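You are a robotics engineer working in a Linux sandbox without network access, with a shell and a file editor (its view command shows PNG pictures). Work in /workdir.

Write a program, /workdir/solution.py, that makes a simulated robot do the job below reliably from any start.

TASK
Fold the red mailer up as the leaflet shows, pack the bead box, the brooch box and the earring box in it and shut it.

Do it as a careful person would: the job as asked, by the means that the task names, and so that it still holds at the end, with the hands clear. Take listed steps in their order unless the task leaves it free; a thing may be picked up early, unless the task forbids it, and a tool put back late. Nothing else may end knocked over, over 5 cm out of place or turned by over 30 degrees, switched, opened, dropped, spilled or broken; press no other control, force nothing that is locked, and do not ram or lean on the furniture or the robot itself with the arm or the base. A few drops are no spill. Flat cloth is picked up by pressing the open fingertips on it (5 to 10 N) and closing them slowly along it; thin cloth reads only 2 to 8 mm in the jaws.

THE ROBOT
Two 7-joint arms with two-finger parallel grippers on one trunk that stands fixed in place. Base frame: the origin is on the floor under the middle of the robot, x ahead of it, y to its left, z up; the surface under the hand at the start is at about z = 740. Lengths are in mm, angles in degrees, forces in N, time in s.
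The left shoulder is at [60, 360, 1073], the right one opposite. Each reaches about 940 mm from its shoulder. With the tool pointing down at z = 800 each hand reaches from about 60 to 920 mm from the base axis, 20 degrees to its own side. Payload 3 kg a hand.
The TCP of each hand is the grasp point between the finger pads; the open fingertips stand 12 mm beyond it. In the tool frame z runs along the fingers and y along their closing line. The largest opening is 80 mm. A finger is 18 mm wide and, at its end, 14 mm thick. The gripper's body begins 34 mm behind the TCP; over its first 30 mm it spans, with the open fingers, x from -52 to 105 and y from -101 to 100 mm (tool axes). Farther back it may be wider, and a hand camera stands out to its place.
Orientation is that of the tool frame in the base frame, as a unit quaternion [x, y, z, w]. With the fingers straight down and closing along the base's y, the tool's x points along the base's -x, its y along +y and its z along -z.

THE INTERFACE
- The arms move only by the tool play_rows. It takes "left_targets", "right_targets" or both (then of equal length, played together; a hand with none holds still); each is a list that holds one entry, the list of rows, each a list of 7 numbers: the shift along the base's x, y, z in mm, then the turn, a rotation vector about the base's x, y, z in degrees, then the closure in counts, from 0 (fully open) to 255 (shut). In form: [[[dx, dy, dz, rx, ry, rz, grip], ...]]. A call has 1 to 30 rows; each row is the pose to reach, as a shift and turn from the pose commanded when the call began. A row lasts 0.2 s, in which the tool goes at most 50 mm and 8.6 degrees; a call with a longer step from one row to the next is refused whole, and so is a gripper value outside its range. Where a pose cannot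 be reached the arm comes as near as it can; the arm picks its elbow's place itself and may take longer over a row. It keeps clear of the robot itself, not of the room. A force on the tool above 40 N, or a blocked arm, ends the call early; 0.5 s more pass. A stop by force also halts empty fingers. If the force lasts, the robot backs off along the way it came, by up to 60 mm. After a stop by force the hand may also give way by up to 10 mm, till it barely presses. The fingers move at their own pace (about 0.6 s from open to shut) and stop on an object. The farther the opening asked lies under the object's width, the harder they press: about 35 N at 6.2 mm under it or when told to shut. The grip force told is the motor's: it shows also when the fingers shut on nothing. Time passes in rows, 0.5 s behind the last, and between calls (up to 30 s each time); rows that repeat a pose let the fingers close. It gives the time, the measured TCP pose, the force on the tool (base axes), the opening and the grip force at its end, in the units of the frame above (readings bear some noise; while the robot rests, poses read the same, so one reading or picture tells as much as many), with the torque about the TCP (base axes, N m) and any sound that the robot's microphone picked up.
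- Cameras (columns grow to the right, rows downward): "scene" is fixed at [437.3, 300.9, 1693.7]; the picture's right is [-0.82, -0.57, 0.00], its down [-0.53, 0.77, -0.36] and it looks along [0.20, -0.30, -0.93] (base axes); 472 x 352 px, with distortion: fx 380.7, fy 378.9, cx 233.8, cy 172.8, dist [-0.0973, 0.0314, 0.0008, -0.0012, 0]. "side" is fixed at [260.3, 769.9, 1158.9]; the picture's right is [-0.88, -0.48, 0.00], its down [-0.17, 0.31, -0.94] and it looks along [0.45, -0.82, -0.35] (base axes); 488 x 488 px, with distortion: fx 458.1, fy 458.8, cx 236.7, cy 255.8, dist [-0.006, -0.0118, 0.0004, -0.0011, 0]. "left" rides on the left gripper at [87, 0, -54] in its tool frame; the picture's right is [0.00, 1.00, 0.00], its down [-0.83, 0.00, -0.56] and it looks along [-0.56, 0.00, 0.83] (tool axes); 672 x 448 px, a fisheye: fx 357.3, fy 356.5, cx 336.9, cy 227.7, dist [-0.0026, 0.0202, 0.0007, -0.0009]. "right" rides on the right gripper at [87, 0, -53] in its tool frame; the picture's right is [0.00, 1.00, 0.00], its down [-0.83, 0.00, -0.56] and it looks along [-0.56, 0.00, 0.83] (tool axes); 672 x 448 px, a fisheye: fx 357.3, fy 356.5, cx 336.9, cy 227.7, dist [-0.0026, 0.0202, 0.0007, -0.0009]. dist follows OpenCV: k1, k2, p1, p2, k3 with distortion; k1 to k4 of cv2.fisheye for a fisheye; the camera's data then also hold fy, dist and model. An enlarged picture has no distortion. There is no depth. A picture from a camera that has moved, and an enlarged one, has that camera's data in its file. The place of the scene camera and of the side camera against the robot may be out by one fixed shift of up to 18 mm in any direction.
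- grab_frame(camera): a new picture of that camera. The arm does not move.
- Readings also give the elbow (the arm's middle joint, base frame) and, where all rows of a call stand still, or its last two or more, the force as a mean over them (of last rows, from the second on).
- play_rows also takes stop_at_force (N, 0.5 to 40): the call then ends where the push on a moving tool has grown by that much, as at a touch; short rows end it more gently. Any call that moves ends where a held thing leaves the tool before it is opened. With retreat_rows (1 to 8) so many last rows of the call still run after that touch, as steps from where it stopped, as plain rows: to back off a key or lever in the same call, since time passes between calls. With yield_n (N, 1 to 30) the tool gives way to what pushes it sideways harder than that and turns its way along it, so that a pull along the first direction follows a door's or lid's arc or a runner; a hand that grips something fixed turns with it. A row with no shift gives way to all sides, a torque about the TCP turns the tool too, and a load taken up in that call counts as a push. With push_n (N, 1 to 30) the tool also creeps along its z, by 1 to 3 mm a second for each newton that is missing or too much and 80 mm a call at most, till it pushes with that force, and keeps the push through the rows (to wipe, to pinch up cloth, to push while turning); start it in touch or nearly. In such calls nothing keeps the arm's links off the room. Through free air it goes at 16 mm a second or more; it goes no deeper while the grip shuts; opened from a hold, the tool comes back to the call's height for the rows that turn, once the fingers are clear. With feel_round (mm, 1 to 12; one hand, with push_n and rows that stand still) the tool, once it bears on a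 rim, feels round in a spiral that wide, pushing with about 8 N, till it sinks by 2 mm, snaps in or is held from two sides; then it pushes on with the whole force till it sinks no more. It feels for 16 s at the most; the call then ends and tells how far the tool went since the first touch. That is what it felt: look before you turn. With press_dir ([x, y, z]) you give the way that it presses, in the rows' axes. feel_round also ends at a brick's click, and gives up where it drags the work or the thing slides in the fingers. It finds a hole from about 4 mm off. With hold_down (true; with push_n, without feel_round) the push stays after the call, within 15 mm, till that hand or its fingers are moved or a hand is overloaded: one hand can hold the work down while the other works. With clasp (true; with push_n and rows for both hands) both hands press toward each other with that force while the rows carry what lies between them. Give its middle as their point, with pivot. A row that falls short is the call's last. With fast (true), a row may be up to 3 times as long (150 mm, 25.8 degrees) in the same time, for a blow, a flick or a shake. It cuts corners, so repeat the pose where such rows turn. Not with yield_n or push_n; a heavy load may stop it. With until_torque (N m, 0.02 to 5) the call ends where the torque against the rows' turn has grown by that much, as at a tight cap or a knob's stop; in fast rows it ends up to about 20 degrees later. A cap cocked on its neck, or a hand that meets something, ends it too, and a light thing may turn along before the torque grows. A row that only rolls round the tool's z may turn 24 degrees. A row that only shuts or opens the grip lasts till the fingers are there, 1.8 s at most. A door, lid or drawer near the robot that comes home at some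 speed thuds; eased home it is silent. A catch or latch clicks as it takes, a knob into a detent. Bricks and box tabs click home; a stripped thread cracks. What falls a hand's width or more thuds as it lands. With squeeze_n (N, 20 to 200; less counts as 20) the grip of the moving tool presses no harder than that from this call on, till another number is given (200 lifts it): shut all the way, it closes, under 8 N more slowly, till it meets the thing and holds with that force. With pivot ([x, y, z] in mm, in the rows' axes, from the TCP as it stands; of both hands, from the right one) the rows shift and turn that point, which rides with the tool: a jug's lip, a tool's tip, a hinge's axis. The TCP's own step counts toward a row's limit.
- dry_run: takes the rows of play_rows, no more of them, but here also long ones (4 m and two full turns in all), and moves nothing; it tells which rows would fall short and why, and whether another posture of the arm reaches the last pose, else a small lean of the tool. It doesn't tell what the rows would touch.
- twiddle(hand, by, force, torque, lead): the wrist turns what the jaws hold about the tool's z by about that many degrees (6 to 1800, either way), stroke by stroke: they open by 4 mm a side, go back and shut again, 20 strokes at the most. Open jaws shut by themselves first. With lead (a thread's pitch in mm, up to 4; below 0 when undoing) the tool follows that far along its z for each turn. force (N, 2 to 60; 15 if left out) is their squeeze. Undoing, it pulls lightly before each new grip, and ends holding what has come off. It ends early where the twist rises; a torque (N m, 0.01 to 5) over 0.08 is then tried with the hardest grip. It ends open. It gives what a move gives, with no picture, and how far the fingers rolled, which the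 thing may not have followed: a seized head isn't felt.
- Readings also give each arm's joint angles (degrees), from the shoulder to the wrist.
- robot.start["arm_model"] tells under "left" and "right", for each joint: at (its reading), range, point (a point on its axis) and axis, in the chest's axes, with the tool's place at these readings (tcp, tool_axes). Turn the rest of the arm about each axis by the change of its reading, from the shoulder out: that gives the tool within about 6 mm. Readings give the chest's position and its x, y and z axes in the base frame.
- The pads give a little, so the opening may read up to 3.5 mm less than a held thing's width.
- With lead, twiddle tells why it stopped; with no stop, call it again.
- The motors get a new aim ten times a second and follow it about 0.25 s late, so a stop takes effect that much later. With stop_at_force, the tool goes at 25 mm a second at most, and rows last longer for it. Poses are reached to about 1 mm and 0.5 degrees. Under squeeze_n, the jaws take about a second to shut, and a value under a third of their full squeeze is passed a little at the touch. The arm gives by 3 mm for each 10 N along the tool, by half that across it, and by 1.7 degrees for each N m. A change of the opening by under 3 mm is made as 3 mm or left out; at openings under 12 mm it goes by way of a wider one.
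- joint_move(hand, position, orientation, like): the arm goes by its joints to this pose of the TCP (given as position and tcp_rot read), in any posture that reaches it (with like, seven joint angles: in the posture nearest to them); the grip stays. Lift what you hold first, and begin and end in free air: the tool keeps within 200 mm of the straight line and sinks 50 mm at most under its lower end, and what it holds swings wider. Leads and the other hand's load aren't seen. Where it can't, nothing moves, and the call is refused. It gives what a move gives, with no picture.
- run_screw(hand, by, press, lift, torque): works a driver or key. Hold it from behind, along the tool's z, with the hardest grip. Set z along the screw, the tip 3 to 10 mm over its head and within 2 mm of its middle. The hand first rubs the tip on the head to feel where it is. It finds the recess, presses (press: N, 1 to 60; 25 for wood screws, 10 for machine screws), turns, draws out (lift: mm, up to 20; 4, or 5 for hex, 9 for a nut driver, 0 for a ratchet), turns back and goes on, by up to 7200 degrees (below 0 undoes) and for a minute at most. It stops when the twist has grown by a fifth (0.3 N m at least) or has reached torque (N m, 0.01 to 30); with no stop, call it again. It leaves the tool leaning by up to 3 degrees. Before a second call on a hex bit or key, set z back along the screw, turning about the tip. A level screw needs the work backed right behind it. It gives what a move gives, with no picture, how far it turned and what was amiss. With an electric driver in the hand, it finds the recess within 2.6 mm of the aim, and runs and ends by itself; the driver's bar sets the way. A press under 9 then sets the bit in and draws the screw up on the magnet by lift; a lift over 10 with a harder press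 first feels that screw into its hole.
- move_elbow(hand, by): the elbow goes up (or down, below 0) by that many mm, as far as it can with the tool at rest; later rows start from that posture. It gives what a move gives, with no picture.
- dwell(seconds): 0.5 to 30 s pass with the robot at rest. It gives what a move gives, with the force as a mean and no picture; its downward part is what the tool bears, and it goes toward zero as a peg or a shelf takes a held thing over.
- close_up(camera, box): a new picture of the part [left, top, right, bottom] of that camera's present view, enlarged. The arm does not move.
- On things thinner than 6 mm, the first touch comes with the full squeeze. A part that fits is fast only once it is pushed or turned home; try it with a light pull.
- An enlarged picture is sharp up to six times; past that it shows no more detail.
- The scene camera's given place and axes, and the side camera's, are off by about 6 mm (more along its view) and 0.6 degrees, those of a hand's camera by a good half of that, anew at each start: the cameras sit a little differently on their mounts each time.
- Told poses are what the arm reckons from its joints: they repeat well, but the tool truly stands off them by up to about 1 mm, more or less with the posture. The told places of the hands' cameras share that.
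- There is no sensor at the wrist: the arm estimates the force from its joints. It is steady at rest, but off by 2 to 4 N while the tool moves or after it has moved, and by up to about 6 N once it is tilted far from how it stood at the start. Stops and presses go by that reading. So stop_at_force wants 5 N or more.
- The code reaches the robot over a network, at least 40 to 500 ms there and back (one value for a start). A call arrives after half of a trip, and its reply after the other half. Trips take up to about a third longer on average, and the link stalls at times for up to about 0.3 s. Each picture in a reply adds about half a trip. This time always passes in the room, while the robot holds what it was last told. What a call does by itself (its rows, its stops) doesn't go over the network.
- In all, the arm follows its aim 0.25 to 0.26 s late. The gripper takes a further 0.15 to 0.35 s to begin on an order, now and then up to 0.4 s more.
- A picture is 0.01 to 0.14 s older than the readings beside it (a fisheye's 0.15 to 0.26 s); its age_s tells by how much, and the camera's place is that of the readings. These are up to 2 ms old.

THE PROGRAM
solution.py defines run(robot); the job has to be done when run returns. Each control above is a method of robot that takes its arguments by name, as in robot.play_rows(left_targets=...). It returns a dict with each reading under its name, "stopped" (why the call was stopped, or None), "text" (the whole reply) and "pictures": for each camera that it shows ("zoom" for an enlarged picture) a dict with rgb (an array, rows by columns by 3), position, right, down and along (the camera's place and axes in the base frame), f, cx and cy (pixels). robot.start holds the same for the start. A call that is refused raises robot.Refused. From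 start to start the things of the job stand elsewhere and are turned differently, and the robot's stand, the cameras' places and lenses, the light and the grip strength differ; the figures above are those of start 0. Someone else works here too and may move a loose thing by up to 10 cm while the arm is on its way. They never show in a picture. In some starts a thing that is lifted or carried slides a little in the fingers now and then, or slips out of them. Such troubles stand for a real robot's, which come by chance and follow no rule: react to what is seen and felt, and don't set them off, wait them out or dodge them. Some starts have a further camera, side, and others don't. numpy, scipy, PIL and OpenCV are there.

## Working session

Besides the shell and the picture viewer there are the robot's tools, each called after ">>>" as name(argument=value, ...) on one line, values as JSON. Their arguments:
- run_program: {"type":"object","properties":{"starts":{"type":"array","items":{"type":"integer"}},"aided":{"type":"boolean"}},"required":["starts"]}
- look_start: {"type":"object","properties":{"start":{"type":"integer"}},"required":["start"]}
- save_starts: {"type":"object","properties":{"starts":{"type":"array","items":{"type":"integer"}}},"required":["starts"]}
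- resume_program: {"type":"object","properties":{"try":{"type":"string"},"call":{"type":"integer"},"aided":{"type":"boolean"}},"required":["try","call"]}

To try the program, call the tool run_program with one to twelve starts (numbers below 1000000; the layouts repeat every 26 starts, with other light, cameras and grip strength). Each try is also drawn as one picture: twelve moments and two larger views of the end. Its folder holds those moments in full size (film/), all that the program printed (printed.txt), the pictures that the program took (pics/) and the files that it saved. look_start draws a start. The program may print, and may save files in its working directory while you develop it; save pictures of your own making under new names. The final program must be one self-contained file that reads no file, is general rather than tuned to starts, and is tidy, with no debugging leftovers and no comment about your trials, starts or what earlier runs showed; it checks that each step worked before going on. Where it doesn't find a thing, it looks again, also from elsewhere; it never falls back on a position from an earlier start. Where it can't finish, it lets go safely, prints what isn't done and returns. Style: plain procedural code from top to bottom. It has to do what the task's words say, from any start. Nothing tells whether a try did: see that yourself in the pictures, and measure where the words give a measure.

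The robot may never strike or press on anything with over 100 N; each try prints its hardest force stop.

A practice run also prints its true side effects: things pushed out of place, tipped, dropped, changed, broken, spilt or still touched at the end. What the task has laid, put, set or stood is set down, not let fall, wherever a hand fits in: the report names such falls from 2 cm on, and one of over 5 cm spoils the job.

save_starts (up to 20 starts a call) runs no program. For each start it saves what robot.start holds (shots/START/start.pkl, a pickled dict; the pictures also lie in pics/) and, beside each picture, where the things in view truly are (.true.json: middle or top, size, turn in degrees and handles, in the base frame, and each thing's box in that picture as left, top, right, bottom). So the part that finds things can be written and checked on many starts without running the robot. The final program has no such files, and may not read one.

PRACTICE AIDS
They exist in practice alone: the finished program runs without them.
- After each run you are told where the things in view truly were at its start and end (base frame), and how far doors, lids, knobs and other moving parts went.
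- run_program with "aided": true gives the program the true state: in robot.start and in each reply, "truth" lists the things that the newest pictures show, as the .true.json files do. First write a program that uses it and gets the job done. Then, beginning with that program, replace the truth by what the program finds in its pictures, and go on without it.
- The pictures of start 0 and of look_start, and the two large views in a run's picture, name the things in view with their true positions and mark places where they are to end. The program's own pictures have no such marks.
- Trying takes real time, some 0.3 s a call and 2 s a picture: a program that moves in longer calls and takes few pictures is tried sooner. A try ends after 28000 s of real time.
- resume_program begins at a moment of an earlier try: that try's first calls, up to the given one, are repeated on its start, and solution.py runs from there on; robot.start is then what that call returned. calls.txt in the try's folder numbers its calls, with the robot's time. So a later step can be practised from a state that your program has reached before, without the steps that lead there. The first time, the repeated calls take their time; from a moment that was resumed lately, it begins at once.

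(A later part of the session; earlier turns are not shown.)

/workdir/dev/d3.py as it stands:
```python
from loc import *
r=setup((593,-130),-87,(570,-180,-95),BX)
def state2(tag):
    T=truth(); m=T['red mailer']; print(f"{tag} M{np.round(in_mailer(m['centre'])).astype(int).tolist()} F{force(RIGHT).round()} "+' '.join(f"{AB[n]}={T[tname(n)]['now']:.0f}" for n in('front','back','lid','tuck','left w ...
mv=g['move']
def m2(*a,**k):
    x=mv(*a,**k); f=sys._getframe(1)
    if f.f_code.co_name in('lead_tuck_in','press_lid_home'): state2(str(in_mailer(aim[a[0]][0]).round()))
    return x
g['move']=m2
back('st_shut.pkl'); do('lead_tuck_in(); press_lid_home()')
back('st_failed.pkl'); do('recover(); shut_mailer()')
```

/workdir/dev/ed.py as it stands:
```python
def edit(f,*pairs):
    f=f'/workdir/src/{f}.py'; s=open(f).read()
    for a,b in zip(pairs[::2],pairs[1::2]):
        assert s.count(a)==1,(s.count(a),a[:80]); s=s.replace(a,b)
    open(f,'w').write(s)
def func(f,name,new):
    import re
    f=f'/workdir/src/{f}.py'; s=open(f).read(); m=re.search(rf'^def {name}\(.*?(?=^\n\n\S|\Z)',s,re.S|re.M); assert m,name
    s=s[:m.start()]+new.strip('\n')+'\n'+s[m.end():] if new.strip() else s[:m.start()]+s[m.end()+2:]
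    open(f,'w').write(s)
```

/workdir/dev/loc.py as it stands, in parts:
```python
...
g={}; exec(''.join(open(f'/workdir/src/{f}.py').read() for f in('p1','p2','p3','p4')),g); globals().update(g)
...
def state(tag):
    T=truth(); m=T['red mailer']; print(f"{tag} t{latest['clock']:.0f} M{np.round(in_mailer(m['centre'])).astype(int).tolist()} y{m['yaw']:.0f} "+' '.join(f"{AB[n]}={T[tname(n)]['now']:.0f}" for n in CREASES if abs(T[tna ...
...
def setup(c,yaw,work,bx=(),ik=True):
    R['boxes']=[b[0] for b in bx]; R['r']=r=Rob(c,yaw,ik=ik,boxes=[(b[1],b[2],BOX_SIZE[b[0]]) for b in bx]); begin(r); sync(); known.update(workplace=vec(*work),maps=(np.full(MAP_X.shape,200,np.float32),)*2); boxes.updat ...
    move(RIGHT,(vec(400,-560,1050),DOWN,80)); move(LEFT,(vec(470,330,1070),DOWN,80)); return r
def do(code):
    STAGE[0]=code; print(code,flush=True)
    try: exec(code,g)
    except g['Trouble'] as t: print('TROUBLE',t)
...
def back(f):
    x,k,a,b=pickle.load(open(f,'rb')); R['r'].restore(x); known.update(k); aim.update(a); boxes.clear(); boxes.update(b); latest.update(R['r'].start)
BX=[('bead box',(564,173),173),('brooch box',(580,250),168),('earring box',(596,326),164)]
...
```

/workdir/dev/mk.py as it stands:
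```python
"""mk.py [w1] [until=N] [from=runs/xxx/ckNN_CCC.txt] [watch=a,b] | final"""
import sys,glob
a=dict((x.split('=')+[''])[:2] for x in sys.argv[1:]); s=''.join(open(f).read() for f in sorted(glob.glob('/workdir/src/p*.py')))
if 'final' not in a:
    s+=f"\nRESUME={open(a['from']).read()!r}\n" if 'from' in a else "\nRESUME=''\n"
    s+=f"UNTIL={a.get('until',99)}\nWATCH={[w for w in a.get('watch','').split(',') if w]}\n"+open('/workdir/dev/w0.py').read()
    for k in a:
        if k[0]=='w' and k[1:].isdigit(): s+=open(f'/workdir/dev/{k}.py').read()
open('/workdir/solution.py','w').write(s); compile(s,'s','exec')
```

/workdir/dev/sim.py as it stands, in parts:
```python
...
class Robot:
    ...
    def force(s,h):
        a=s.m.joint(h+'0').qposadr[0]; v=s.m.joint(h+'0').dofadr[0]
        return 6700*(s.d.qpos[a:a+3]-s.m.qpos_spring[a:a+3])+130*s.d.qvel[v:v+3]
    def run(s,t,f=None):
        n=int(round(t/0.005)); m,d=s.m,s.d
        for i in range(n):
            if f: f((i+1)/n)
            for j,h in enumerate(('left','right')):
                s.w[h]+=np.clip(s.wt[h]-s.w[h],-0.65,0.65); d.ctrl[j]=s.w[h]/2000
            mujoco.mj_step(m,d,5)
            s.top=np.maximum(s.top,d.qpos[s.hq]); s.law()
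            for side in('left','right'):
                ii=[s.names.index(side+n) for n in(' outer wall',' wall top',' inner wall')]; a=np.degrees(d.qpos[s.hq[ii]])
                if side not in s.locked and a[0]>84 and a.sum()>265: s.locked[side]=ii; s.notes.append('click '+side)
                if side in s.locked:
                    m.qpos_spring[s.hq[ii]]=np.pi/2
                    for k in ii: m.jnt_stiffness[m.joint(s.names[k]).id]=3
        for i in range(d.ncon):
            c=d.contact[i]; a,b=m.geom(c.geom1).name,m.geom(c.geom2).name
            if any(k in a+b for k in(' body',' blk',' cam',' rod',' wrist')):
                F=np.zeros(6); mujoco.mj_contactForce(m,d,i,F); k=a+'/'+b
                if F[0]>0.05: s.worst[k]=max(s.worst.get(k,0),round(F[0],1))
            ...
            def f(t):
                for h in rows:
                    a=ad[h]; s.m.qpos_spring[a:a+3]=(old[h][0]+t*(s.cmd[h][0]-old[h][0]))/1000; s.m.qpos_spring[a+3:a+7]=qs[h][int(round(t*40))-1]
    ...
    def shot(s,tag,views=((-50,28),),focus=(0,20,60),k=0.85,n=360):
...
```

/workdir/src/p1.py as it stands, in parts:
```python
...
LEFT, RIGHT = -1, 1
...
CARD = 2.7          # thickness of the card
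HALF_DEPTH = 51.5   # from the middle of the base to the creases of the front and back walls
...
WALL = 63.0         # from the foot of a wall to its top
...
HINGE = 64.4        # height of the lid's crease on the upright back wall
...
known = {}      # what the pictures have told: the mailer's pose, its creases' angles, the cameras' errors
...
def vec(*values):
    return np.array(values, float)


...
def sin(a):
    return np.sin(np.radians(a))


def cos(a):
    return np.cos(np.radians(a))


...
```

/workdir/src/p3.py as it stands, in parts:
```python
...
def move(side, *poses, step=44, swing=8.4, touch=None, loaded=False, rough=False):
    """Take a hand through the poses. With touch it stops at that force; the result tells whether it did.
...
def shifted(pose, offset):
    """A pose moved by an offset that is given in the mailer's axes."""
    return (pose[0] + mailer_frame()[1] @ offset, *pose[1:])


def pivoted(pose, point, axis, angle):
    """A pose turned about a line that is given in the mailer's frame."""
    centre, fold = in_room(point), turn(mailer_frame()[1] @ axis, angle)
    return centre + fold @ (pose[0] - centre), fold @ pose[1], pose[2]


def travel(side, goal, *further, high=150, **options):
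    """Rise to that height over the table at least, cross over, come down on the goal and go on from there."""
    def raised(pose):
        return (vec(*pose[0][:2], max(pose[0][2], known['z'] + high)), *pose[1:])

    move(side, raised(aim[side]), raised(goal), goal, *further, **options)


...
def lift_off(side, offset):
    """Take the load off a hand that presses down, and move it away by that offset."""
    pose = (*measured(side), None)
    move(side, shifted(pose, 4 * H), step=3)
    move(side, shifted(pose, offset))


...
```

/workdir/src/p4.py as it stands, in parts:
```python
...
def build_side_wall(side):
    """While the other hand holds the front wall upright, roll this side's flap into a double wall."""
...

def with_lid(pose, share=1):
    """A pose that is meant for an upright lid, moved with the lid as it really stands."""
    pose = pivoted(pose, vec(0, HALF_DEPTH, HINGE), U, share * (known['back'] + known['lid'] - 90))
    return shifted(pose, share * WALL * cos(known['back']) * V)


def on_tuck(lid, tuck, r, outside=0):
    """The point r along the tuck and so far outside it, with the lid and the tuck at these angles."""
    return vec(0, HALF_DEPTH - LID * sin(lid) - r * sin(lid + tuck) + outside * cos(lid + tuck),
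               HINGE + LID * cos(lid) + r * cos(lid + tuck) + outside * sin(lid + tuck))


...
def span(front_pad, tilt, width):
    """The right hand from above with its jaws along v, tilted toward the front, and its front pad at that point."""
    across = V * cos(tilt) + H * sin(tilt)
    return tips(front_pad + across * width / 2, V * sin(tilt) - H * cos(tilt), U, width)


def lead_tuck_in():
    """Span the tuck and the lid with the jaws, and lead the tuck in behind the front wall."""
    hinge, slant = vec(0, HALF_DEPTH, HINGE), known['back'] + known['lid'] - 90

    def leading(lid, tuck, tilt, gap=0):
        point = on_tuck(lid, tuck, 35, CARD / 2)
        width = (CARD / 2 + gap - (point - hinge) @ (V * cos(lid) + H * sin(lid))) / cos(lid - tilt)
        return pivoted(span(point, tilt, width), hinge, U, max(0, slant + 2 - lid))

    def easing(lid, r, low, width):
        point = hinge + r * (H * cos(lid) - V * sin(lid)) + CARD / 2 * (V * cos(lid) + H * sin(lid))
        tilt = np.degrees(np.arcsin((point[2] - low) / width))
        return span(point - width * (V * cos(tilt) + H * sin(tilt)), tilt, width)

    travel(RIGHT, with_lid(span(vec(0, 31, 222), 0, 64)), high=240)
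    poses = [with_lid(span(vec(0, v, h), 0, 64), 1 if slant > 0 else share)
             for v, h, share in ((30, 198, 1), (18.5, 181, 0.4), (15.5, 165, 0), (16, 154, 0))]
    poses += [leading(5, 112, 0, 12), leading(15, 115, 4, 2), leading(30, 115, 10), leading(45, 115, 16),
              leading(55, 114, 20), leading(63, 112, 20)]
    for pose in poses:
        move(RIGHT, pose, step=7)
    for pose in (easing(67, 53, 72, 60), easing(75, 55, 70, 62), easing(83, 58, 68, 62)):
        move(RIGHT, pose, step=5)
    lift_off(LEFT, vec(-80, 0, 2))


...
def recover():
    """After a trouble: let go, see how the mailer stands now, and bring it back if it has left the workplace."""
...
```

```bash
cd /workdir/dev; python - <<'EOF'
from ed import *
func('p4','lead_tuck_in','''
def lead_tuck_in():
    """Span the tuck and the lid with the jaws, and lead the tuck in behind the front wall."""
    hinge, slant = vec(0, HALF_DEPTH, HINGE), known['back'] + known['lid'] - 90

    def leading(lid, tuck, r, tilt, gap):
        lid, tilt = max(lid, slant), min(30, tilt + max(0, slant - lid))
        point = on_tuck(lid, tuck, r, CARD / 2)
        width = (CARD / 2 + gap - (point - hinge) @ (V * cos(lid) + H * sin(lid))) / cos(lid - tilt)
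        return span(point, tilt, min(width, 76))

    def easing(lid, r, low, width):
        point = hinge + r * (H * cos(lid) - V * sin(lid)) + CARD / 2 * (V * cos(lid) + H * sin(lid))
        tilt = np.degrees(np.arcsin((point[2] - low) / width))
        return span(point - width * (V * cos(tilt) + H * sin(tilt)), tilt, width)

    travel(RIGHT, leading(0, 21, 62, 0, 42), high=240)
    for place in ((0, 34, 40, 0, 41), (0, 64, 37, 0, 30), (0, 90, 36, 0, 27), (0, 107, 36.5, 0, 27),
                  (5, 112, 35, 0, 12), (15, 115, 35, 4, 2), (30, 115, 35, 10, 0), (45, 115, 35, 16, 0),
                  (55, 114, 35, 20, 0), (63, 112, 35, 20, 0)):
        move(RIGHT, leading(*place), step=7)
    for place in ((67, 53, 72, 60), (75, 55, 70, 62), (83, 58, 68, 62)):
        move(RIGHT, easing(*place), step=5)
    lift_off(LEFT, vec(-80, 0, 2))
''')
func('p4','with_lid','''
def with_lid(pose):
    """A pose that is meant for an upright lid, moved with the lid as it really stands."""
    pose = pivoted(pose, vec(0, HALF_DEPTH, HINGE), U, known['back'] + known['lid'] - 90)
    return shifted(pose, WALL * cos(known['back']) * V)
''')
EOF
sed -i "s/if side not in s.locked and a\[0\]>84/if not getattr(s,'nolock',0) and side not in s.locked and a[0]>84/" sim.py
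python d3.py > d3.out 2>&1 & 
cat > d4.py <<'EOF'
from loc import *
r=setup((593,-130),-87,(570,-180,-95),BX); back('st3.pkl')
r.nolock=1; do('build_side_wall(RIGHT)'); r.nolock=0
mv=g['move']
def m2(*a,**k):
    x=mv(*a,**k); f=sys._getframe(1)
    if f.f_code.co_name in('roll_flap',): state(str(force(RIGHT).round())); r.shot('',views=((-90,10),))
    return x
g['move']=m2
do('recover(); build_side_wall(RIGHT)');I=r.shots; I+=[I[0]*0]*(-len(I)%4); cv2.imwrite('/workdir/v/a.png',cv2.resize(np.vstack([np.hstack(I[i:i+4]) for i in range(0,len(I),4)]),None,fx=.7,fy=.7))
EOF
python d4.py | grep -v "hands near" | cut -c1-150; wait; cut -c1-110 d3.out
```

```text
build_side_wall(RIGHT)
  look  t10 M[0, 0, 1] y-96 F=83 B=84 Lfe=77 Lbe=75 Rfe=77 Rbe=75
  look right wall t44 M[1, 0, 3] y-96 F=90 B=83 Lfe=77 Lbe=75 Rfe=85 Rbe=79 Ro=47
  look right wall t98 M[0, 0, 1] y-96 F=83 B=83 Lfe=77 Lbe=75 Rfe=80 Rbe=80 Ro=51 Rt=54 Ri=52
TROUBLE the right wall did not lock
recover(); build_side_wall(RIGHT)
  look  t110 M[0, 0, 1] y-96 F=83 B=83 Lfe=77 Lbe=75 Rfe=80 Rbe=80 Ro=51 Rt=54 Ri=52
[-0.  0. -0.] t123 M[0, 0, 1] y-96 F=90 B=81 Lfe=77 Lbe=75 Rfe=86 Rbe=79 Ro=50 Rt=54 Ri=52
[ 1. -0.  0.] t124 M[0, 0, 1] y-96 F=90 B=80 Lfe=77 Lbe=75 Rfe=87 Rbe=81 Ro=60 Rt=54 Ri=52
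[2. 0. 2.] t125 M[-1, 0, 1] y-96 F=90 B=80 Lfe=77 Lbe=75 Rfe=89 Rbe=88 Ro=83 Rt=54 Ri=52
[3. 0. 2.] t126 M[-1, 0, 1] y-96 F=90 B=80 Lfe=77 Lbe=75 Rfe=89 Rbe=88 Ro=87 Rt=54 Ri=52
[3. 0. 2.] t127 M[-1, 0, 1] y-96 F=90 B=80 Lfe=77 Lbe=75 Rfe=89 Rbe=88 Ro=87 Rt=54 Ri=52
[2. 0. 2.] t128 M[-1, 0, 1] y-96 F=90 B=80 Lfe=77 Lbe=75 Rfe=89 Rbe=89 Ro=88 Rt=63 Ri=60
[2. 0. 3.] t129 M[-1, 0, 1] y-96 F=90 B=81 Lfe=77 Lbe=75 Rfe=89 Rbe=89 Ro=88 Rt=73 Ri=70
  look right wall t145 M[0, 0, 1] y-97 F=85 B=84 Lfe=77 Lbe=75 Rfe=89 Rbe=89 Ro=90 Rt=90 Ri=90
lead_tuck_in(); press_lid_home()
[ -0.  62. 210.] M[0, 0, 1] F[ 2. -1.  3.] F=85 B=84 lid=-2 tuck=60 Lw=89 Rw=90
[  0.  51. 193.] M[0, 0, 1] F[ 2. -2.  4.] F=85 B=84 lid=-0 tuck=77 Lw=89 Rw=90
[ -0.  48. 177.] M[0, 0, 1] F[ 2. -2.  4.] F=85 B=83 lid=0 tuck=94 Lw=89 Rw=90
[  0.  48. 166.] M[0, 1, 1] F[ 3. -2.  4.] F=85 B=83 lid=0 tuck=105 Lw=89 Rw=90
[ -0.  34. 161.] M[-1, 1, 1] F[ 3. -0.  5.] F=85 B=84 lid=8 tuck=106 Lw=89 Rw=90
[  0.  15. 152.] M[-1, 1, 1] F[ 4. -0.  8.] F=85 B=91 lid=11 tuck=111 Lw=89 Rw=90
[ -0.  -4. 138.] M[-1, 1, 1] F[ 4. -2.  9.] F=85 B=91 lid=28 tuck=111 Lw=89 Rw=90
[ -0. -17. 119.] M[-1, 1, 1] F[ 4. -3.  7.] F=85 B=91 lid=42 tuck=112 Lw=89 Rw=90
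[ -0. -23. 106.] M[-1, 1, 1] F[ 3. -4.  7.] F=85 B=91 lid=53 tuck=110 Lw=89 Rw=90
[ -0. -24.  94.] M[-1, 1, 1] F[ 3. -3.  7.] F=85 B=89 lid=63 tuck=106 Lw=89 Rw=90
[ -0. -29.  91.] M[-1, 1, 1] F[1. 2. 6.] F=84 B=91 lid=64 tuck=100 Lw=89 Rw=90
[  0. -34.  87.] M[-1, 0, 1] F[1. 4. 5.] F=84 B=91 lid=72 tuck=99 Lw=89 Rw=90
[  0. -38.  82.] M[-1, 0, 1] F[-0.  0.  3.] F=84 B=91 lid=81 tuck=95 Lw=89 Rw=90
[ -0. -35.  77.] M[-1, 2, 1] F[-3. -1.  4.] F=84 B=91 lid=89 tuck=90 Lw=89 Rw=90
[ -0. -35.  84.] M[-1, 3, 1] F[-0. -0.  0.] F=84 B=91 lid=88 tuck=90 Lw=89 Rw=90
[ -0. -35. 162.] M[-1, 3, 1] F[0. 0. 0.] F=84 B=91 lid=88 tuck=90 Lw=89 Rw=90
recover(); shut_mailer()
  look lid t51 M[0, 0, 1] y-88 F=87 B=90 lid=50 tuck=54 Lfe=89 Lbe=89 Lo=90 Lt=91 Li=90 Lw=89 Rfe=89 Rbe=89 Ro
[  0. -42. 160.] M[0, 0, 1] F[-0.  0. -0.] F=86 B=89 lid=50 tuck=54 Lw=89 Rw=90
[  0. -36. 141.] M[0, 0, 1] F[ 0. -0.  0.] F=86 B=89 lid=55 tuck=58 Lw=89 Rw=90
[  0. -25. 128.] M[0, 0, 1] F[ 2. -2.  1.] F=86 B=84 lid=62 tuck=73 Lw=89 Rw=90
[ -0. -17. 122.] M[0, 0, 1] F[ 3. -4.  2.] F=86 B=84 lid=62 tuck=91 Lw=89 Rw=90
[ -0. -22. 117.] M[0, 0, 1] F[ 3. -4.  2.] F=86 B=84 lid=61 tuck=96 Lw=89 Rw=90
[  0. -25. 114.] M[0, 1, 1] F[ 3. -5.  2.] F=86 B=83 lid=61 tuck=99 Lw=89 Rw=90
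[ -0. -26. 113.] M[0, 1, 1] F[ 3. -5.  2.] F=86 B=83 lid=61 tuck=99 Lw=89 Rw=90
[  0. -22. 112.] M[0, 1, 1] F[ 2. -5.  2.] F=86 B=83 lid=61 tuck=98 Lw=89 Rw=90
[  0. -23. 106.] M[0, 1, 1] F[ 3. -4.  2.] F=86 B=83 lid=65 tuck=97 Lw=89 Rw=90
[  0. -24.  94.] M[0, 1, 1] F[ 3. -4.  2.] F=86 B=83 lid=73 tuck=94 Lw=89 Rw=90
[ -0. -29.  91.] M[0, 1, 1] F[1. 1. 3.] F=84 B=84 lid=74 tuck=92 Lw=89 Rw=90
[ -0. -34.  87.] M[0, 1, 1] F[-0.  0.  1.] F=84 B=86 lid=79 tuck=92 Lw=89 Rw=90
[  0. -38.  82.] M[0, 1, 1] F[ 1. -0.  1.] F=84 B=89 lid=84 tuck=92 Lw=89 Rw=90
[ -0. -35.  77.] M[-1, 2, 1] F[-3. -0.  3.] F=84 B=87 lid=92 tuck=86 Lw=89 Rw=90
[ -0. -35.  84.] M[0, 2, 1] F[0. 0. 0.] F=84 B=90 lid=89 tuck=89 Lw=89 Rw=90
[ -0. -35. 162.] M[0, 2, 1] F[-0. -0.  0.] F=84 B=90 lid=89 tuck=89 Lw=89 Rw=90
  look lid t84 M[0, 2, 1] y-87 F=84 B=91 lid=89 tuck=90 Lfe=89 Lbe=89 Lo=90 Lt=90 Li=90 Lw=89 Rfe=89 Rbe=89 Ro
```

```bash
cd /workdir; ls; ls dev src; wc -l src/*.py dev/w*.py dev/mk.py
```

```text
dev
pics
runs
shots
solution.py
src
src_old
start0
v
dev:
A.pkl
B.pkl
bik.py
d1.py
d2.py
d3.out
d3.py
d4.py
e1.py
e10.py
e2.py
e3.py
e4.py
e5.py
e6.py
e7.py
e8.py
e9.py
ed.py
env.py
kin.py
l1.py
l10.py
l11.py
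l2.py
l3.py
l4.py
l4b.py
l5.py
l6.py
l7.py
l8.py
l9.py
last.sh
lib0.py
lib1.py
loc.out
loc.py
mir.py
mk.py
mk.sh
rec.pkl
rec.py
rec2.pkl
s1.py
s2.py
s3.py
scan.pkl
scan.py
scan2.py
sim.py
st1.pkl
st10.pkl
st2.pkl
st3.pkl
st4.pkl
st5.pkl
st6.pkl
st7.pkl
st8.pkl
st9.pkl
st_failed.pkl
st_shut.pkl
t.py
t1.py
t2.py
t3.py
t4.py
t5.py
t6.py
top.py
u1.py
u1_good026.py
vt.py
vt1.py
vt10.py
vt11.py
vt2.py
vt3.py
vt4.py
vt5.py
vt6.py
vt7.py
vt8.py
vt9.py
vu.py
vu1.py
vu2.py
w0.py
w1.py

src:
p1.py
p2.py
p3.py
p4.py
  426 src/p1.py
  150 src/p2.py
  199 src/p3.py
  694 src/p4.py
   83 dev/w0.py
    7 dev/w1.py
    9 dev/mk.py
 1568 total
```

```bash
cd /workdir; cat src/p1.py
```

```text
"""Fold the red mailer, pack the three jewellery boxes in it and shut it.

Lengths are in mm, angles in degrees, forces in N. The mailer has a frame of its own: the origin lies on
the table under the middle of the base panel, u runs to the right along the long side, v toward the lid
and h upward. A side is +1 (right) or -1 (left); each hand works on its own side of the mailer.
A hand's pose is a position, a rotation matrix and the opening of the jaws (None leaves it as it is).
"""
import re

import cv2
import numpy as np
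from scipy.optimize import least_squares
from scipy.spatial.transform import Rotation

LEFT, RIGHT = -1, 1
NAME = {LEFT: 'left', RIGHT: 'right'}
U, V, H = np.eye(3)

CARD = 2.7          # thickness of the card
HALF_DEPTH = 51.5   # from the middle of the base to the creases of the front and back walls
HALF_WIDTH = 88.3   # the same for the side walls
WALL = 63.0         # from the foot of a wall to its top
RIM = 65.7          # top of the folded side walls
HINGE = 64.4        # height of the lid's crease on the upright back wall
LID = 99.4          # from that crease to the tuck's
CARRY_ANGLE = 70    # of the front wall while the mailer is carried by it
TABLE = 740.0       # the table's height, till a finger has felt it
RED = 0.19          # the least redness of the card in a picture
BOX_HEIGHT = 16.0
BOX_SIZE = {'bead box': (55.0, 36.0), 'earring box': (50.0, 40.0), 'brooch box': (46.0, 46.0)}
BOX_PLACE = {'bead box': LEFT, 'earring box': RIGHT, 'brooch box': 0}
TRAY_WIDTH = 125    # of the board under the boxes, which has the table's colour

POSE_DOUBTS = {'x': 10, 'y': 10, 'yaw': 3}
CAMERA_MOUNT = (87, 0, -54)
ROLL_MIDDLE = {LEFT: -80, RIGHT: 70}
STAND_BY = {LEFT: (470, 330, 1070), RIGHT: (400, -560, 1050)}
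CALIBRATION_VIEWS = {LEFT: ((-20, 35), (-70, 35)), RIGHT: ((-40, 20), (15, 35), (80, 25))}  # heading and tilt

# Balls that fill a hand and its wrist: x, y and z in the tool's frame, and the radius.
HAND_BALLS = ([(0, y, -68, 42) for y in (-75, -38, 0, 38, 75)] + [(88, 0, -64, 28), (-40, 0, -62, 28)]
              + [(0, 0, z, 58) for z in (-130, -180, -230, -280)])

# The hands' farthest poses in the work: the side, the fingertips and a point on the tool's axis behind them.
FARTHEST = ((LEFT, (-35, 43, 141), (-66, 65, 234)), (LEFT, (-44, -4, 100), (-18, -4, 197)),
            (LEFT, (-120, 95, 128), (-219, 95, 138)), (RIGHT, (15, 245, 172), (32, 238, 270)))

robot = None
known = {}      # what the pictures have told: the mailer's pose, its creases' angles, the cameras' errors
boxes = {}      # name: where that box was last seen
aim = {}        # side: the pose and opening last commanded
latest = {}     # the robot's newest readings
sounds = []     # the clicks heard lately


class Trouble(Exception):
    """A step did not go as planned."""


# ---------------------------------------------------------------- geometry

def vec(*values):
    return np.array(values, float)


def unit(v):
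    return np.asarray(v, float) / np.linalg.norm(v, axis=-1, keepdims=True)


def sin(a):
    return np.sin(np.radians(a))


def cos(a):
    return np.cos(np.radians(a))


def turn(axis, a):
    return cv2.Rodrigues(np.radians(a) * np.asarray(axis, float))[0]


def wrapped(a, period=360):
    return (a + period / 2) % period - period / 2


def tool_axes(z, x):
    z = unit(z)
    x = unit(x - z * (x @ z))
    return np.column_stack([x, np.cross(z, x), z])


DOWN = tool_axes(-H, -U)


def mailer_frame():
    return vec(known['x'], known['y'], known['z']), turn(H, known['yaw'])


def in_room(point):
    origin, axes = mailer_frame()
    return origin + axes @ point


def in_mailer(point):
    origin, axes = mailer_frame()
    return (point - origin) @ axes


# ---------------------------------------------------------------- the mailer's panels

def rectangle(u0, u1, v0, v1):
    return [(u0, v0), (u1, v0), (u1, v1), (u0, v1)]


def describe_panels():
    """For each panel of the flat blank: its parent, a point and the axis of its crease, and its outline."""
    tuck = [(72.7, 214), (72.7, 249.5), (69.3, 261), (61.5, 269.2), (50, 272.2)]
    ear = [(85, 55.2), (128, 55.2), (132.5, 59), (132.5, 97), (106.5, 111.3), (85, 112.6)]
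    wing = [(77, 117.5), (92.5, 121), (106.4, 129.6), (118.7, 142.4), (131, 160), (131.3, 189.3), (77, 208.8)]
    panels = {
        'base': (None, None, None, rectangle(-HALF_WIDTH, HALF_WIDTH, -HALF_DEPTH, HALF_DEPTH)),
        'front': ('base', -HALF_DEPTH * V, -U, rectangle(-85, 85, -114.5, -HALF_DEPTH)),
        'back': ('base', HALF_DEPTH * V, U, rectangle(-85, 85, HALF_DEPTH, 114.6)),
        'lid': ('back', 114.6 * V, U, rectangle(-77, 77, 114.6, 214)),
        'tuck': ('lid', 214 * V, U, tuck + [(-u, v) for u, v in tuck[::-1]]),
    }
    for side, name in NAME.items():
        for part, parent, outline in (
                ('front ear', 'front', [(u, -v) for u, v in ear]),
                ('back ear', 'back', ear),
                ('wall', 'base', rectangle(HALF_WIDTH, 151.3, -53, 53)),
                ('wall top', f'{name} wall', rectangle(151.3, 158.2, -48.8, 48.8)),
                ('inner wall', f'{name} wall top', [(158.2, -48.8), (219.4, -45.9), (219.4, 45.9), (158.2, 48.8)]),
                ('wing', 'lid', wing)):
            panels[f'{name} {part}'] = (parent, side * outline[0][0] * U, -side * V,
                                        [(side * u, v) for u, v in outline])
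    return panels


def sample_outline(corners, spacing):
    """Points along a convex outline, and the outward normal at each."""
    corners = np.array([(u, v, 0) for u, v in corners], float)
    points, normals = [], []
    for a, b in zip(corners, np.roll(corners, -1, 0)):
        normal = unit(np.cross(b - a, H))
        count = max(1, int(np.linalg.norm(b - a) / spacing))
        points += [a + (b - a) * (k + 1) / (count + 1) for k in range(count)]
        normals += [normal * np.sign(normal @ (a - corners.mean(0)))] * count
    return np.array(points), np.array(normals)


def on_crease(name, points):
    """Which points of a panel's outline lie on a crease; the others lie on a cut edge."""
    lines = [panel[1:3] for other, panel in PANELS.items() if other != 'base' and name in (other, panel[0])]
    return np.any([np.abs((points - point) @ np.cross(axis, H)) < 0.1 for point, axis in lines], axis=0)


PANELS = describe_panels()
CREASES = [name for name in PANELS if name != 'base']
OUTLINES = {name: sample_outline(panel[3], 4) for name, panel in PANELS.items()}
BLANK = np.vstack([points[::4] for points, _ in OUTLINES.values()])
RINGS = {name: np.array([(*(a + (b - a) * share), 0) for a, b in zip(vec(*panel[3]), np.roll(panel[3], -1, 0))
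                         for share in (0, 0.25, 0.5, 0.75)]) for name, panel in PANELS.items()}
BORDERS = {name: sample_outline(panel[3], 1000) for name, panel in PANELS.items()}


def panel_poses(state):
    """Where each panel stands in the room, as an offset and a rotation of the flat blank."""
    poses = {'base': (vec(state['x'], state['y'], state['z'] + CARD / 2), turn(H, state['yaw']))}
    for name in CREASES:
        parent, point, axis, _ = PANELS[name]
        offset, axes = poses[parent]
        fold = turn(axis, state[name])
        poses[name] = (offset + axes @ (point - fold @ point), axes @ fold)
    return poses


def first_hit(poses, eye, points):
    """How far along each ray from the eye to a point the first panel lies; 1 is at the point itself."""
    nearest = np.full(len(points), np.inf)
    for name, (offset, axes) in poses.items():
        start, rays = (eye - offset) @ axes, (points - eye) @ axes
        share = (np.sign(start[2]) * CARD / 2 - start[2]) / (rays[:, 2] + 1e-9)
        on_border, normals = BORDERS[name]
        inside = ((start + share[:, None] * rays) @ normals.T <= (on_border * normals).sum(1)).all(1)
        nearest = np.where(inside & (share > 0), np.minimum(nearest, share), nearest)
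    return nearest


# ---------------------------------------------------------------- pictures

def mount_keys(side):
    return [f'{NAME[side]} camera {k}' for k in range(6)]


def make_view(side, picture, other_hand):
    """A hand camera's picture with the colour measures that the searches use, and where the hands hide it.

    Darkness and coolness are told against the wood; foreign is positive where neither wood nor card shows."""
    rgb = cv2.GaussianBlur(np.asarray(picture['rgb'], np.float32), (0, 0), 0.6)
    red, green, blue = cv2.split(rgb)
    view = dict(picture, side=side, colour=rgb)
    view['axes'] = np.column_stack([picture['right'], picture['down'], picture['along']])
    view['redness'] = (red - green) / (red + green + 12)
    view['red level'] = red - 1.15 * green
    warmth = (red - blue) / (red + green + blue + 30)
    wood = (view['redness'] < 0.13) & (green > 70) & (warmth > 0.04)
    view['darkness'] = 1 - red / np.float32(np.median(np.append(red[wood], 150)))
    view['coolness'] = np.float32(np.percentile(np.append(warmth[wood], 0.12), 75)) - 0.065 - warmth
    view['foreign'] = np.maximum(view['coolness'], np.minimum(view['darkness'] - 0.55, RED - view['redness']))
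    height, width = red.shape
    row, column = np.indices(red.shape)
    fingers = (row > 0.69 * height) & (np.abs(column - view['cx']) > 0.14 * width)
    view['clear'] = np.uint8((column > 4) & (column < width - 5) & (row > 4) & (row < 0.92 * height) & ~fingers)
    position, axes, gap = other_hand
    for *place, radius in HAND_BALLS + [(0, way * (gap / 2 + 9), z, 15) for way in (-1, 1) for z in (3, -20)]:
        centre = position + axes @ place
        distance = np.linalg.norm(centre - view['position'])
        if (centre - view['position']) @ view['along'] > 0.3 * distance:
            pixel = np.int32(project(view, known, centre)).tolist()
            cv2.circle(view['clear'], pixel, int(view['f'] * radius / distance), 0, -1)
    return view


def camera_pose(view, state):
    error = np.array([state[key] for key in mount_keys(view['side'])])
    return view['position'] + view['axes'] @ error[:3], view['axes'] @ turn(error[3:], 1)


def project(view, state, points):
    eye, axes = camera_pose(view, state)
    seen = (points - eye) @ axes
    radius = np.hypot(seen[..., 0], seen[..., 1]) + 1e-9
    angle = np.arctan2(radius, seen[..., 2])
    bent = angle * (1 + sum(k * angle ** (2 * n + 2) for n, k in enumerate(view['dist'])))
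    return seen[..., :2] * (bent / radius)[..., None] * [view['f'], view['fy']] + [view['cx'], view['cy']]


def pick_up_pixels(image, pixels):
    pixels = pixels.astype(np.float32)
    return cv2.remap(image, pixels[..., 0], pixels[..., 1], cv2.INTER_LINEAR, borderMode=cv2.BORDER_REPLICATE)


def in_sight(view, pixels):
    return pick_up_pixels(view['clear'], pixels.reshape(-1, *pixels.shape[-2:])).reshape(pixels.shape[:-1]) > 0


def find_edges(level, belongs, pixels, normals, reach):
    """Search along each normal for the fall in level where the picture belongs stops being positive.

    Gives the offsets in pixels and which searches found such a place."""
    if not len(pixels):
        return np.zeros(0), np.zeros(0, bool)
    offsets = np.arange(-reach - 3, reach + 3.1, 0.5)
    line = pixels[:, None] + normals[:, None] * offsets[:, None]
    profile, inside = pick_up_pixels(level, line), pick_up_pixels(belongs, line) > 0
    step = np.roll(profile, 2, 1) - np.roll(profile, -2, 1)
    likely = np.roll(inside, 4, 1) & ~(np.roll(inside, -2, 1) & np.roll(inside, -4, 1))
    likely &= (step >= np.roll(step, 1, 1)) & (step >= np.roll(step, -1, 1)) & (np.abs(offsets) <= reach)
    score = np.maximum(step, 0) * likely * np.exp(-(offsets / reach) ** 2)
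    best, rows = score.argmax(1), np.arange(len(pixels))
    before, peak, after = (step[rows, best + k] for k in (-1, 0, 1))
    fraction = (after - before) / (2 * np.maximum(2 * peak - before - after, 1e-6))
    return offsets[best] + 0.5 * fraction, score[rows, best] > 0


def outline_in_view(name, pose, eye):
    """A panel's outline as it shows from the eye: its points on the blank and in the room, the way outward
    across the line of sight, and the width that the card's brown core shows at each."""
    offset, axes = pose
    flat, outward = OUTLINES[name]
    rays = unit(flat - (eye - offset) @ axes)
    across = unit(np.cross(np.cross(H, outward), rays))
    across *= np.sign((across * outward).sum(1, keepdims=True))
    rounded = on_crease(name, flat)
    face = flat - H * np.sign(rays[:, 2:]) * CARD / 2
    flat = np.where(rounded[:, None], flat + across * CARD / 2, face)
    core = -CARD * (outward * rays).sum(1) * ~rounded
    notch = (name == 'front') & (np.abs(flat[:, 0]) < 14) & ~rounded
    use = (np.abs(rays[:, 2]) > 0.1) & ~notch
    columns = (np.full(len(flat), name), flat, offset + flat @ axes.T, offset + (face - outward) @ axes.T,
               across @ axes.T, np.cross(H, outward) @ axes.T, core)
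    return [column[use] for column in columns]


def mailer_edges(view, state, reach, names=PANELS):
    """Match the panels' outlines with the borders of red in the picture.

    Gives, for every outline point that ought to show: its panel, its place on the blank, the pixel found
    for it, the outline's normal in the picture and whether the search found anything."""
    poses = panel_poses(state)
    eye = camera_pose(view, state)[0]
    parts = [outline_in_view(name, poses[name], eye) for name in names]
    panel, flat, points, inner, across, along, core = (np.concatenate(column) for column in zip(*parts))
    distance = np.linalg.norm(points - eye, axis=1)
    across = across * distance[:, None] / view['f']
    pixels = project(view, state, points)
    normals = unit(project(view, state, points + along) - pixels)[:, ::-1] * [1, -1]
    normals *= np.sign((normals * (project(view, state, points + across) - pixels)).sum(1, keepdims=True))
    unhidden = first_hit(poses, eye, inner) > 1 - 1.5 / distance
    skyline = np.all([np.isinf(first_hit(poses, eye, points + k * across)) for k in (2.5, 6)], axis=0)
    use = unhidden & (skyline | (core > 2 * distance / view['f'])) & in_sight(view, pixels)
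    offsets, found = find_edges(view['red level'], view['redness'] - RED, pixels[use], normals[use], reach)
    return panel[use], flat[use], pixels[use] + normals[use] * offsets[:, None], normals[use], found


def adjust(state, doubts, misses):
    """Change the entries named in doubts, each within about its doubt, till the misses in pixels are least."""
    keys = list(doubts)
    start, scale = np.array([state[key] for key in keys]), np.array([doubts[key] for key in keys])

    def changed(step):
        return {**state, **dict(zip(keys, start + step * scale))}

    def residuals(step):
        miss = misses(changed(step))
        return np.concatenate([np.sign(miss) * np.sqrt(np.log1p(miss ** 2)), step])

    return changed(least_squares(residuals, np.zeros(len(keys)), method='lm', max_nfev=12 * len(keys)).x)


def fit_mailer(views, state, doubts, reaches):
    """Fit the model to the pictures, searching ever nearer. Gives the state and the share of edges found."""
    for reach in reaches:
        matches = [mailer_edges(view, state, reach) for view in views]
        share = np.concatenate([match[4] for match in matches] + [np.zeros(20)]).mean()
        matches = [[column[match[4]] for column in match[:4]] for match in matches]
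        members = [{name: match[0] == name for name in set(match[0])} for match in matches]

        def misses(trial):
            poses, result = panel_poses(trial), []
            for view, (_, flat, pixels, normals), member in zip(views, matches, members):
                points = np.empty_like(flat)
                for name, rows in member.items():
                    points[rows] = poses[name][0] + flat[rows] @ poses[name][1].T
                result.append(((project(view, trial, points) - pixels) * normals).sum(1))
            return np.concatenate(result) / max(0.7, reach / 4)

        state = adjust(state, doubts, misses)
    return state, share


def red_covered(views, state):
    """How much more red than other colours the model's silhouette covers, in square centimetres."""
    poses, total = panel_poses(state), 0
    points = [poses[name][0] + ring @ poses[name][1].T for name, ring in RINGS.items()]
    for view in views:
        if 'evidence' not in view:
            view['evidence'] = np.float32(view['clear'] * np.where(view['redness'] > RED, 1, -0.7))
        silhouette = np.zeros_like(view['clear'])
        pixels = np.int32(8 * project(view, state, np.vstack(points)))
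        for ring in np.split(pixels, np.cumsum([len(ring) for ring in points])[:-1]):
            cv2.fillPoly(silhouette, [ring], 1, shift=3)
        total += cv2.mean(view['evidence'], silhouette)[0] * cv2.countNonZero(silhouette)
    return total / 100


def best_cover(views, state, changes):
    """Of the state and its changes, the one whose silhouette covers the red best; creases change unwillingly."""
    def merit(trial):
        return red_covered(views, trial) - 0.015 * sum(abs(trial[name] - known[name]) for name in CREASES)

    return max([state] + [{**state, **change} for change in changes], key=merit)


def match_silhouette(views, state, creases):
    """Move the model, and try these creases over their whole range, till it covers the red in the pictures."""
    for step in (16, 8, 4):
        for name in creases:
            angles = np.arange(0, 110, 8) if step > 4 else state[name] + vec(-6, -3, 3, 6)
            state = best_cover(views, state, [{name: angle} for angle in angles])
        sizes = {'x': step, 'y': step, 'yaw': step / 3, 'back': step / 4 * (state['back'] > 20)}
        for _ in range(12):
            before = state
            state = best_cover(views, state, [{key: state[key] + way * sizes[key]} for key in sizes for way in (-1, 1)])
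            if state is before:
                break
    return state


def read_mailer(views, creases):
    """The mailer's place and angles by the pictures, and the share of its outline that agrees with them."""
    shifts = range(-120, 121, 40)
    moved = best_cover(views, known, [{'x': known['x'] + x, 'y': known['y'] + y} for x in shifts for y in shifts])
    state = match_silhouette(views, known, creases)
    if moved is not known:
        state = best_cover(views, state, [match_silhouette(views, moved, creases)])
    doubts = {**POSE_DOUBTS, 'lid': 1, **{name: 3 for name in CREASES if state[name] > 20 or name in creases}}
    return fit_mailer(views, state, doubts, (8, 4, 3))


# ---------------------------------------------------------------- the table seen from above

CELL = 3.0
MAP_X, MAP_Y = np.meshgrid(np.arange(250, 1150, CELL), np.arange(-750, 600, CELL), indexing='ij')


def from_above(view, key, height=0):
    """One measure of the picture laid out on the table's plane, and where it was seen."""
    pixels = project(view, known, np.dstack([MAP_X, MAP_Y, np.full_like(MAP_X, known['z'] + height)]))
    return pick_up_pixels(view[key], pixels), in_sight(view, pixels)


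def to_cells(points):
    """Room points as OpenCV's (column, row) on the map."""
    return np.stack([points[..., 1] - MAP_Y[0, 0], points[..., 0] - MAP_X[0, 0]], -1) / CELL


def search_blank(views):
    """The place and turn where the flat blank's shape best covers the red on the table, and how well."""
    evidence = np.zeros(MAP_X.shape, np.float32)
    for view in views:
        redness, seen = from_above(view, 'redness')
        evidence += seen * np.where(redness > RED, 1, -1)
    evidence = cv2.copyMakeBorder(np.sign(evidence), 100, 100, 100, 100, cv2.BORDER_CONSTANT)
    results = []
    for yaw in range(-180, 180, 3):
        shape = np.zeros((201, 201), np.float32)
        for panel in PANELS.values():
            corners = np.array(panel[3]) @ turn(H, yaw)[:2, :2].T
            cv2.fillConvexPoly(shape, np.int32(np.round(corners[:, ::-1] / CELL + 100)), 1)
        shape = 2 * shape - cv2.dilate(shape, np.ones((15, 15)))
        _, best, _, (column, row) = cv2.minMaxLoc(cv2.matchTemplate(evidence, shape, cv2.TM_CCORR))
        results.append((best / np.abs(shape).sum(), MAP_X[row, column], MAP_Y[row, column], yaw))
    quality, x, y, yaw = max(results)
    return {'x': x, 'y': y, 'yaw': yaw}, quality
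```

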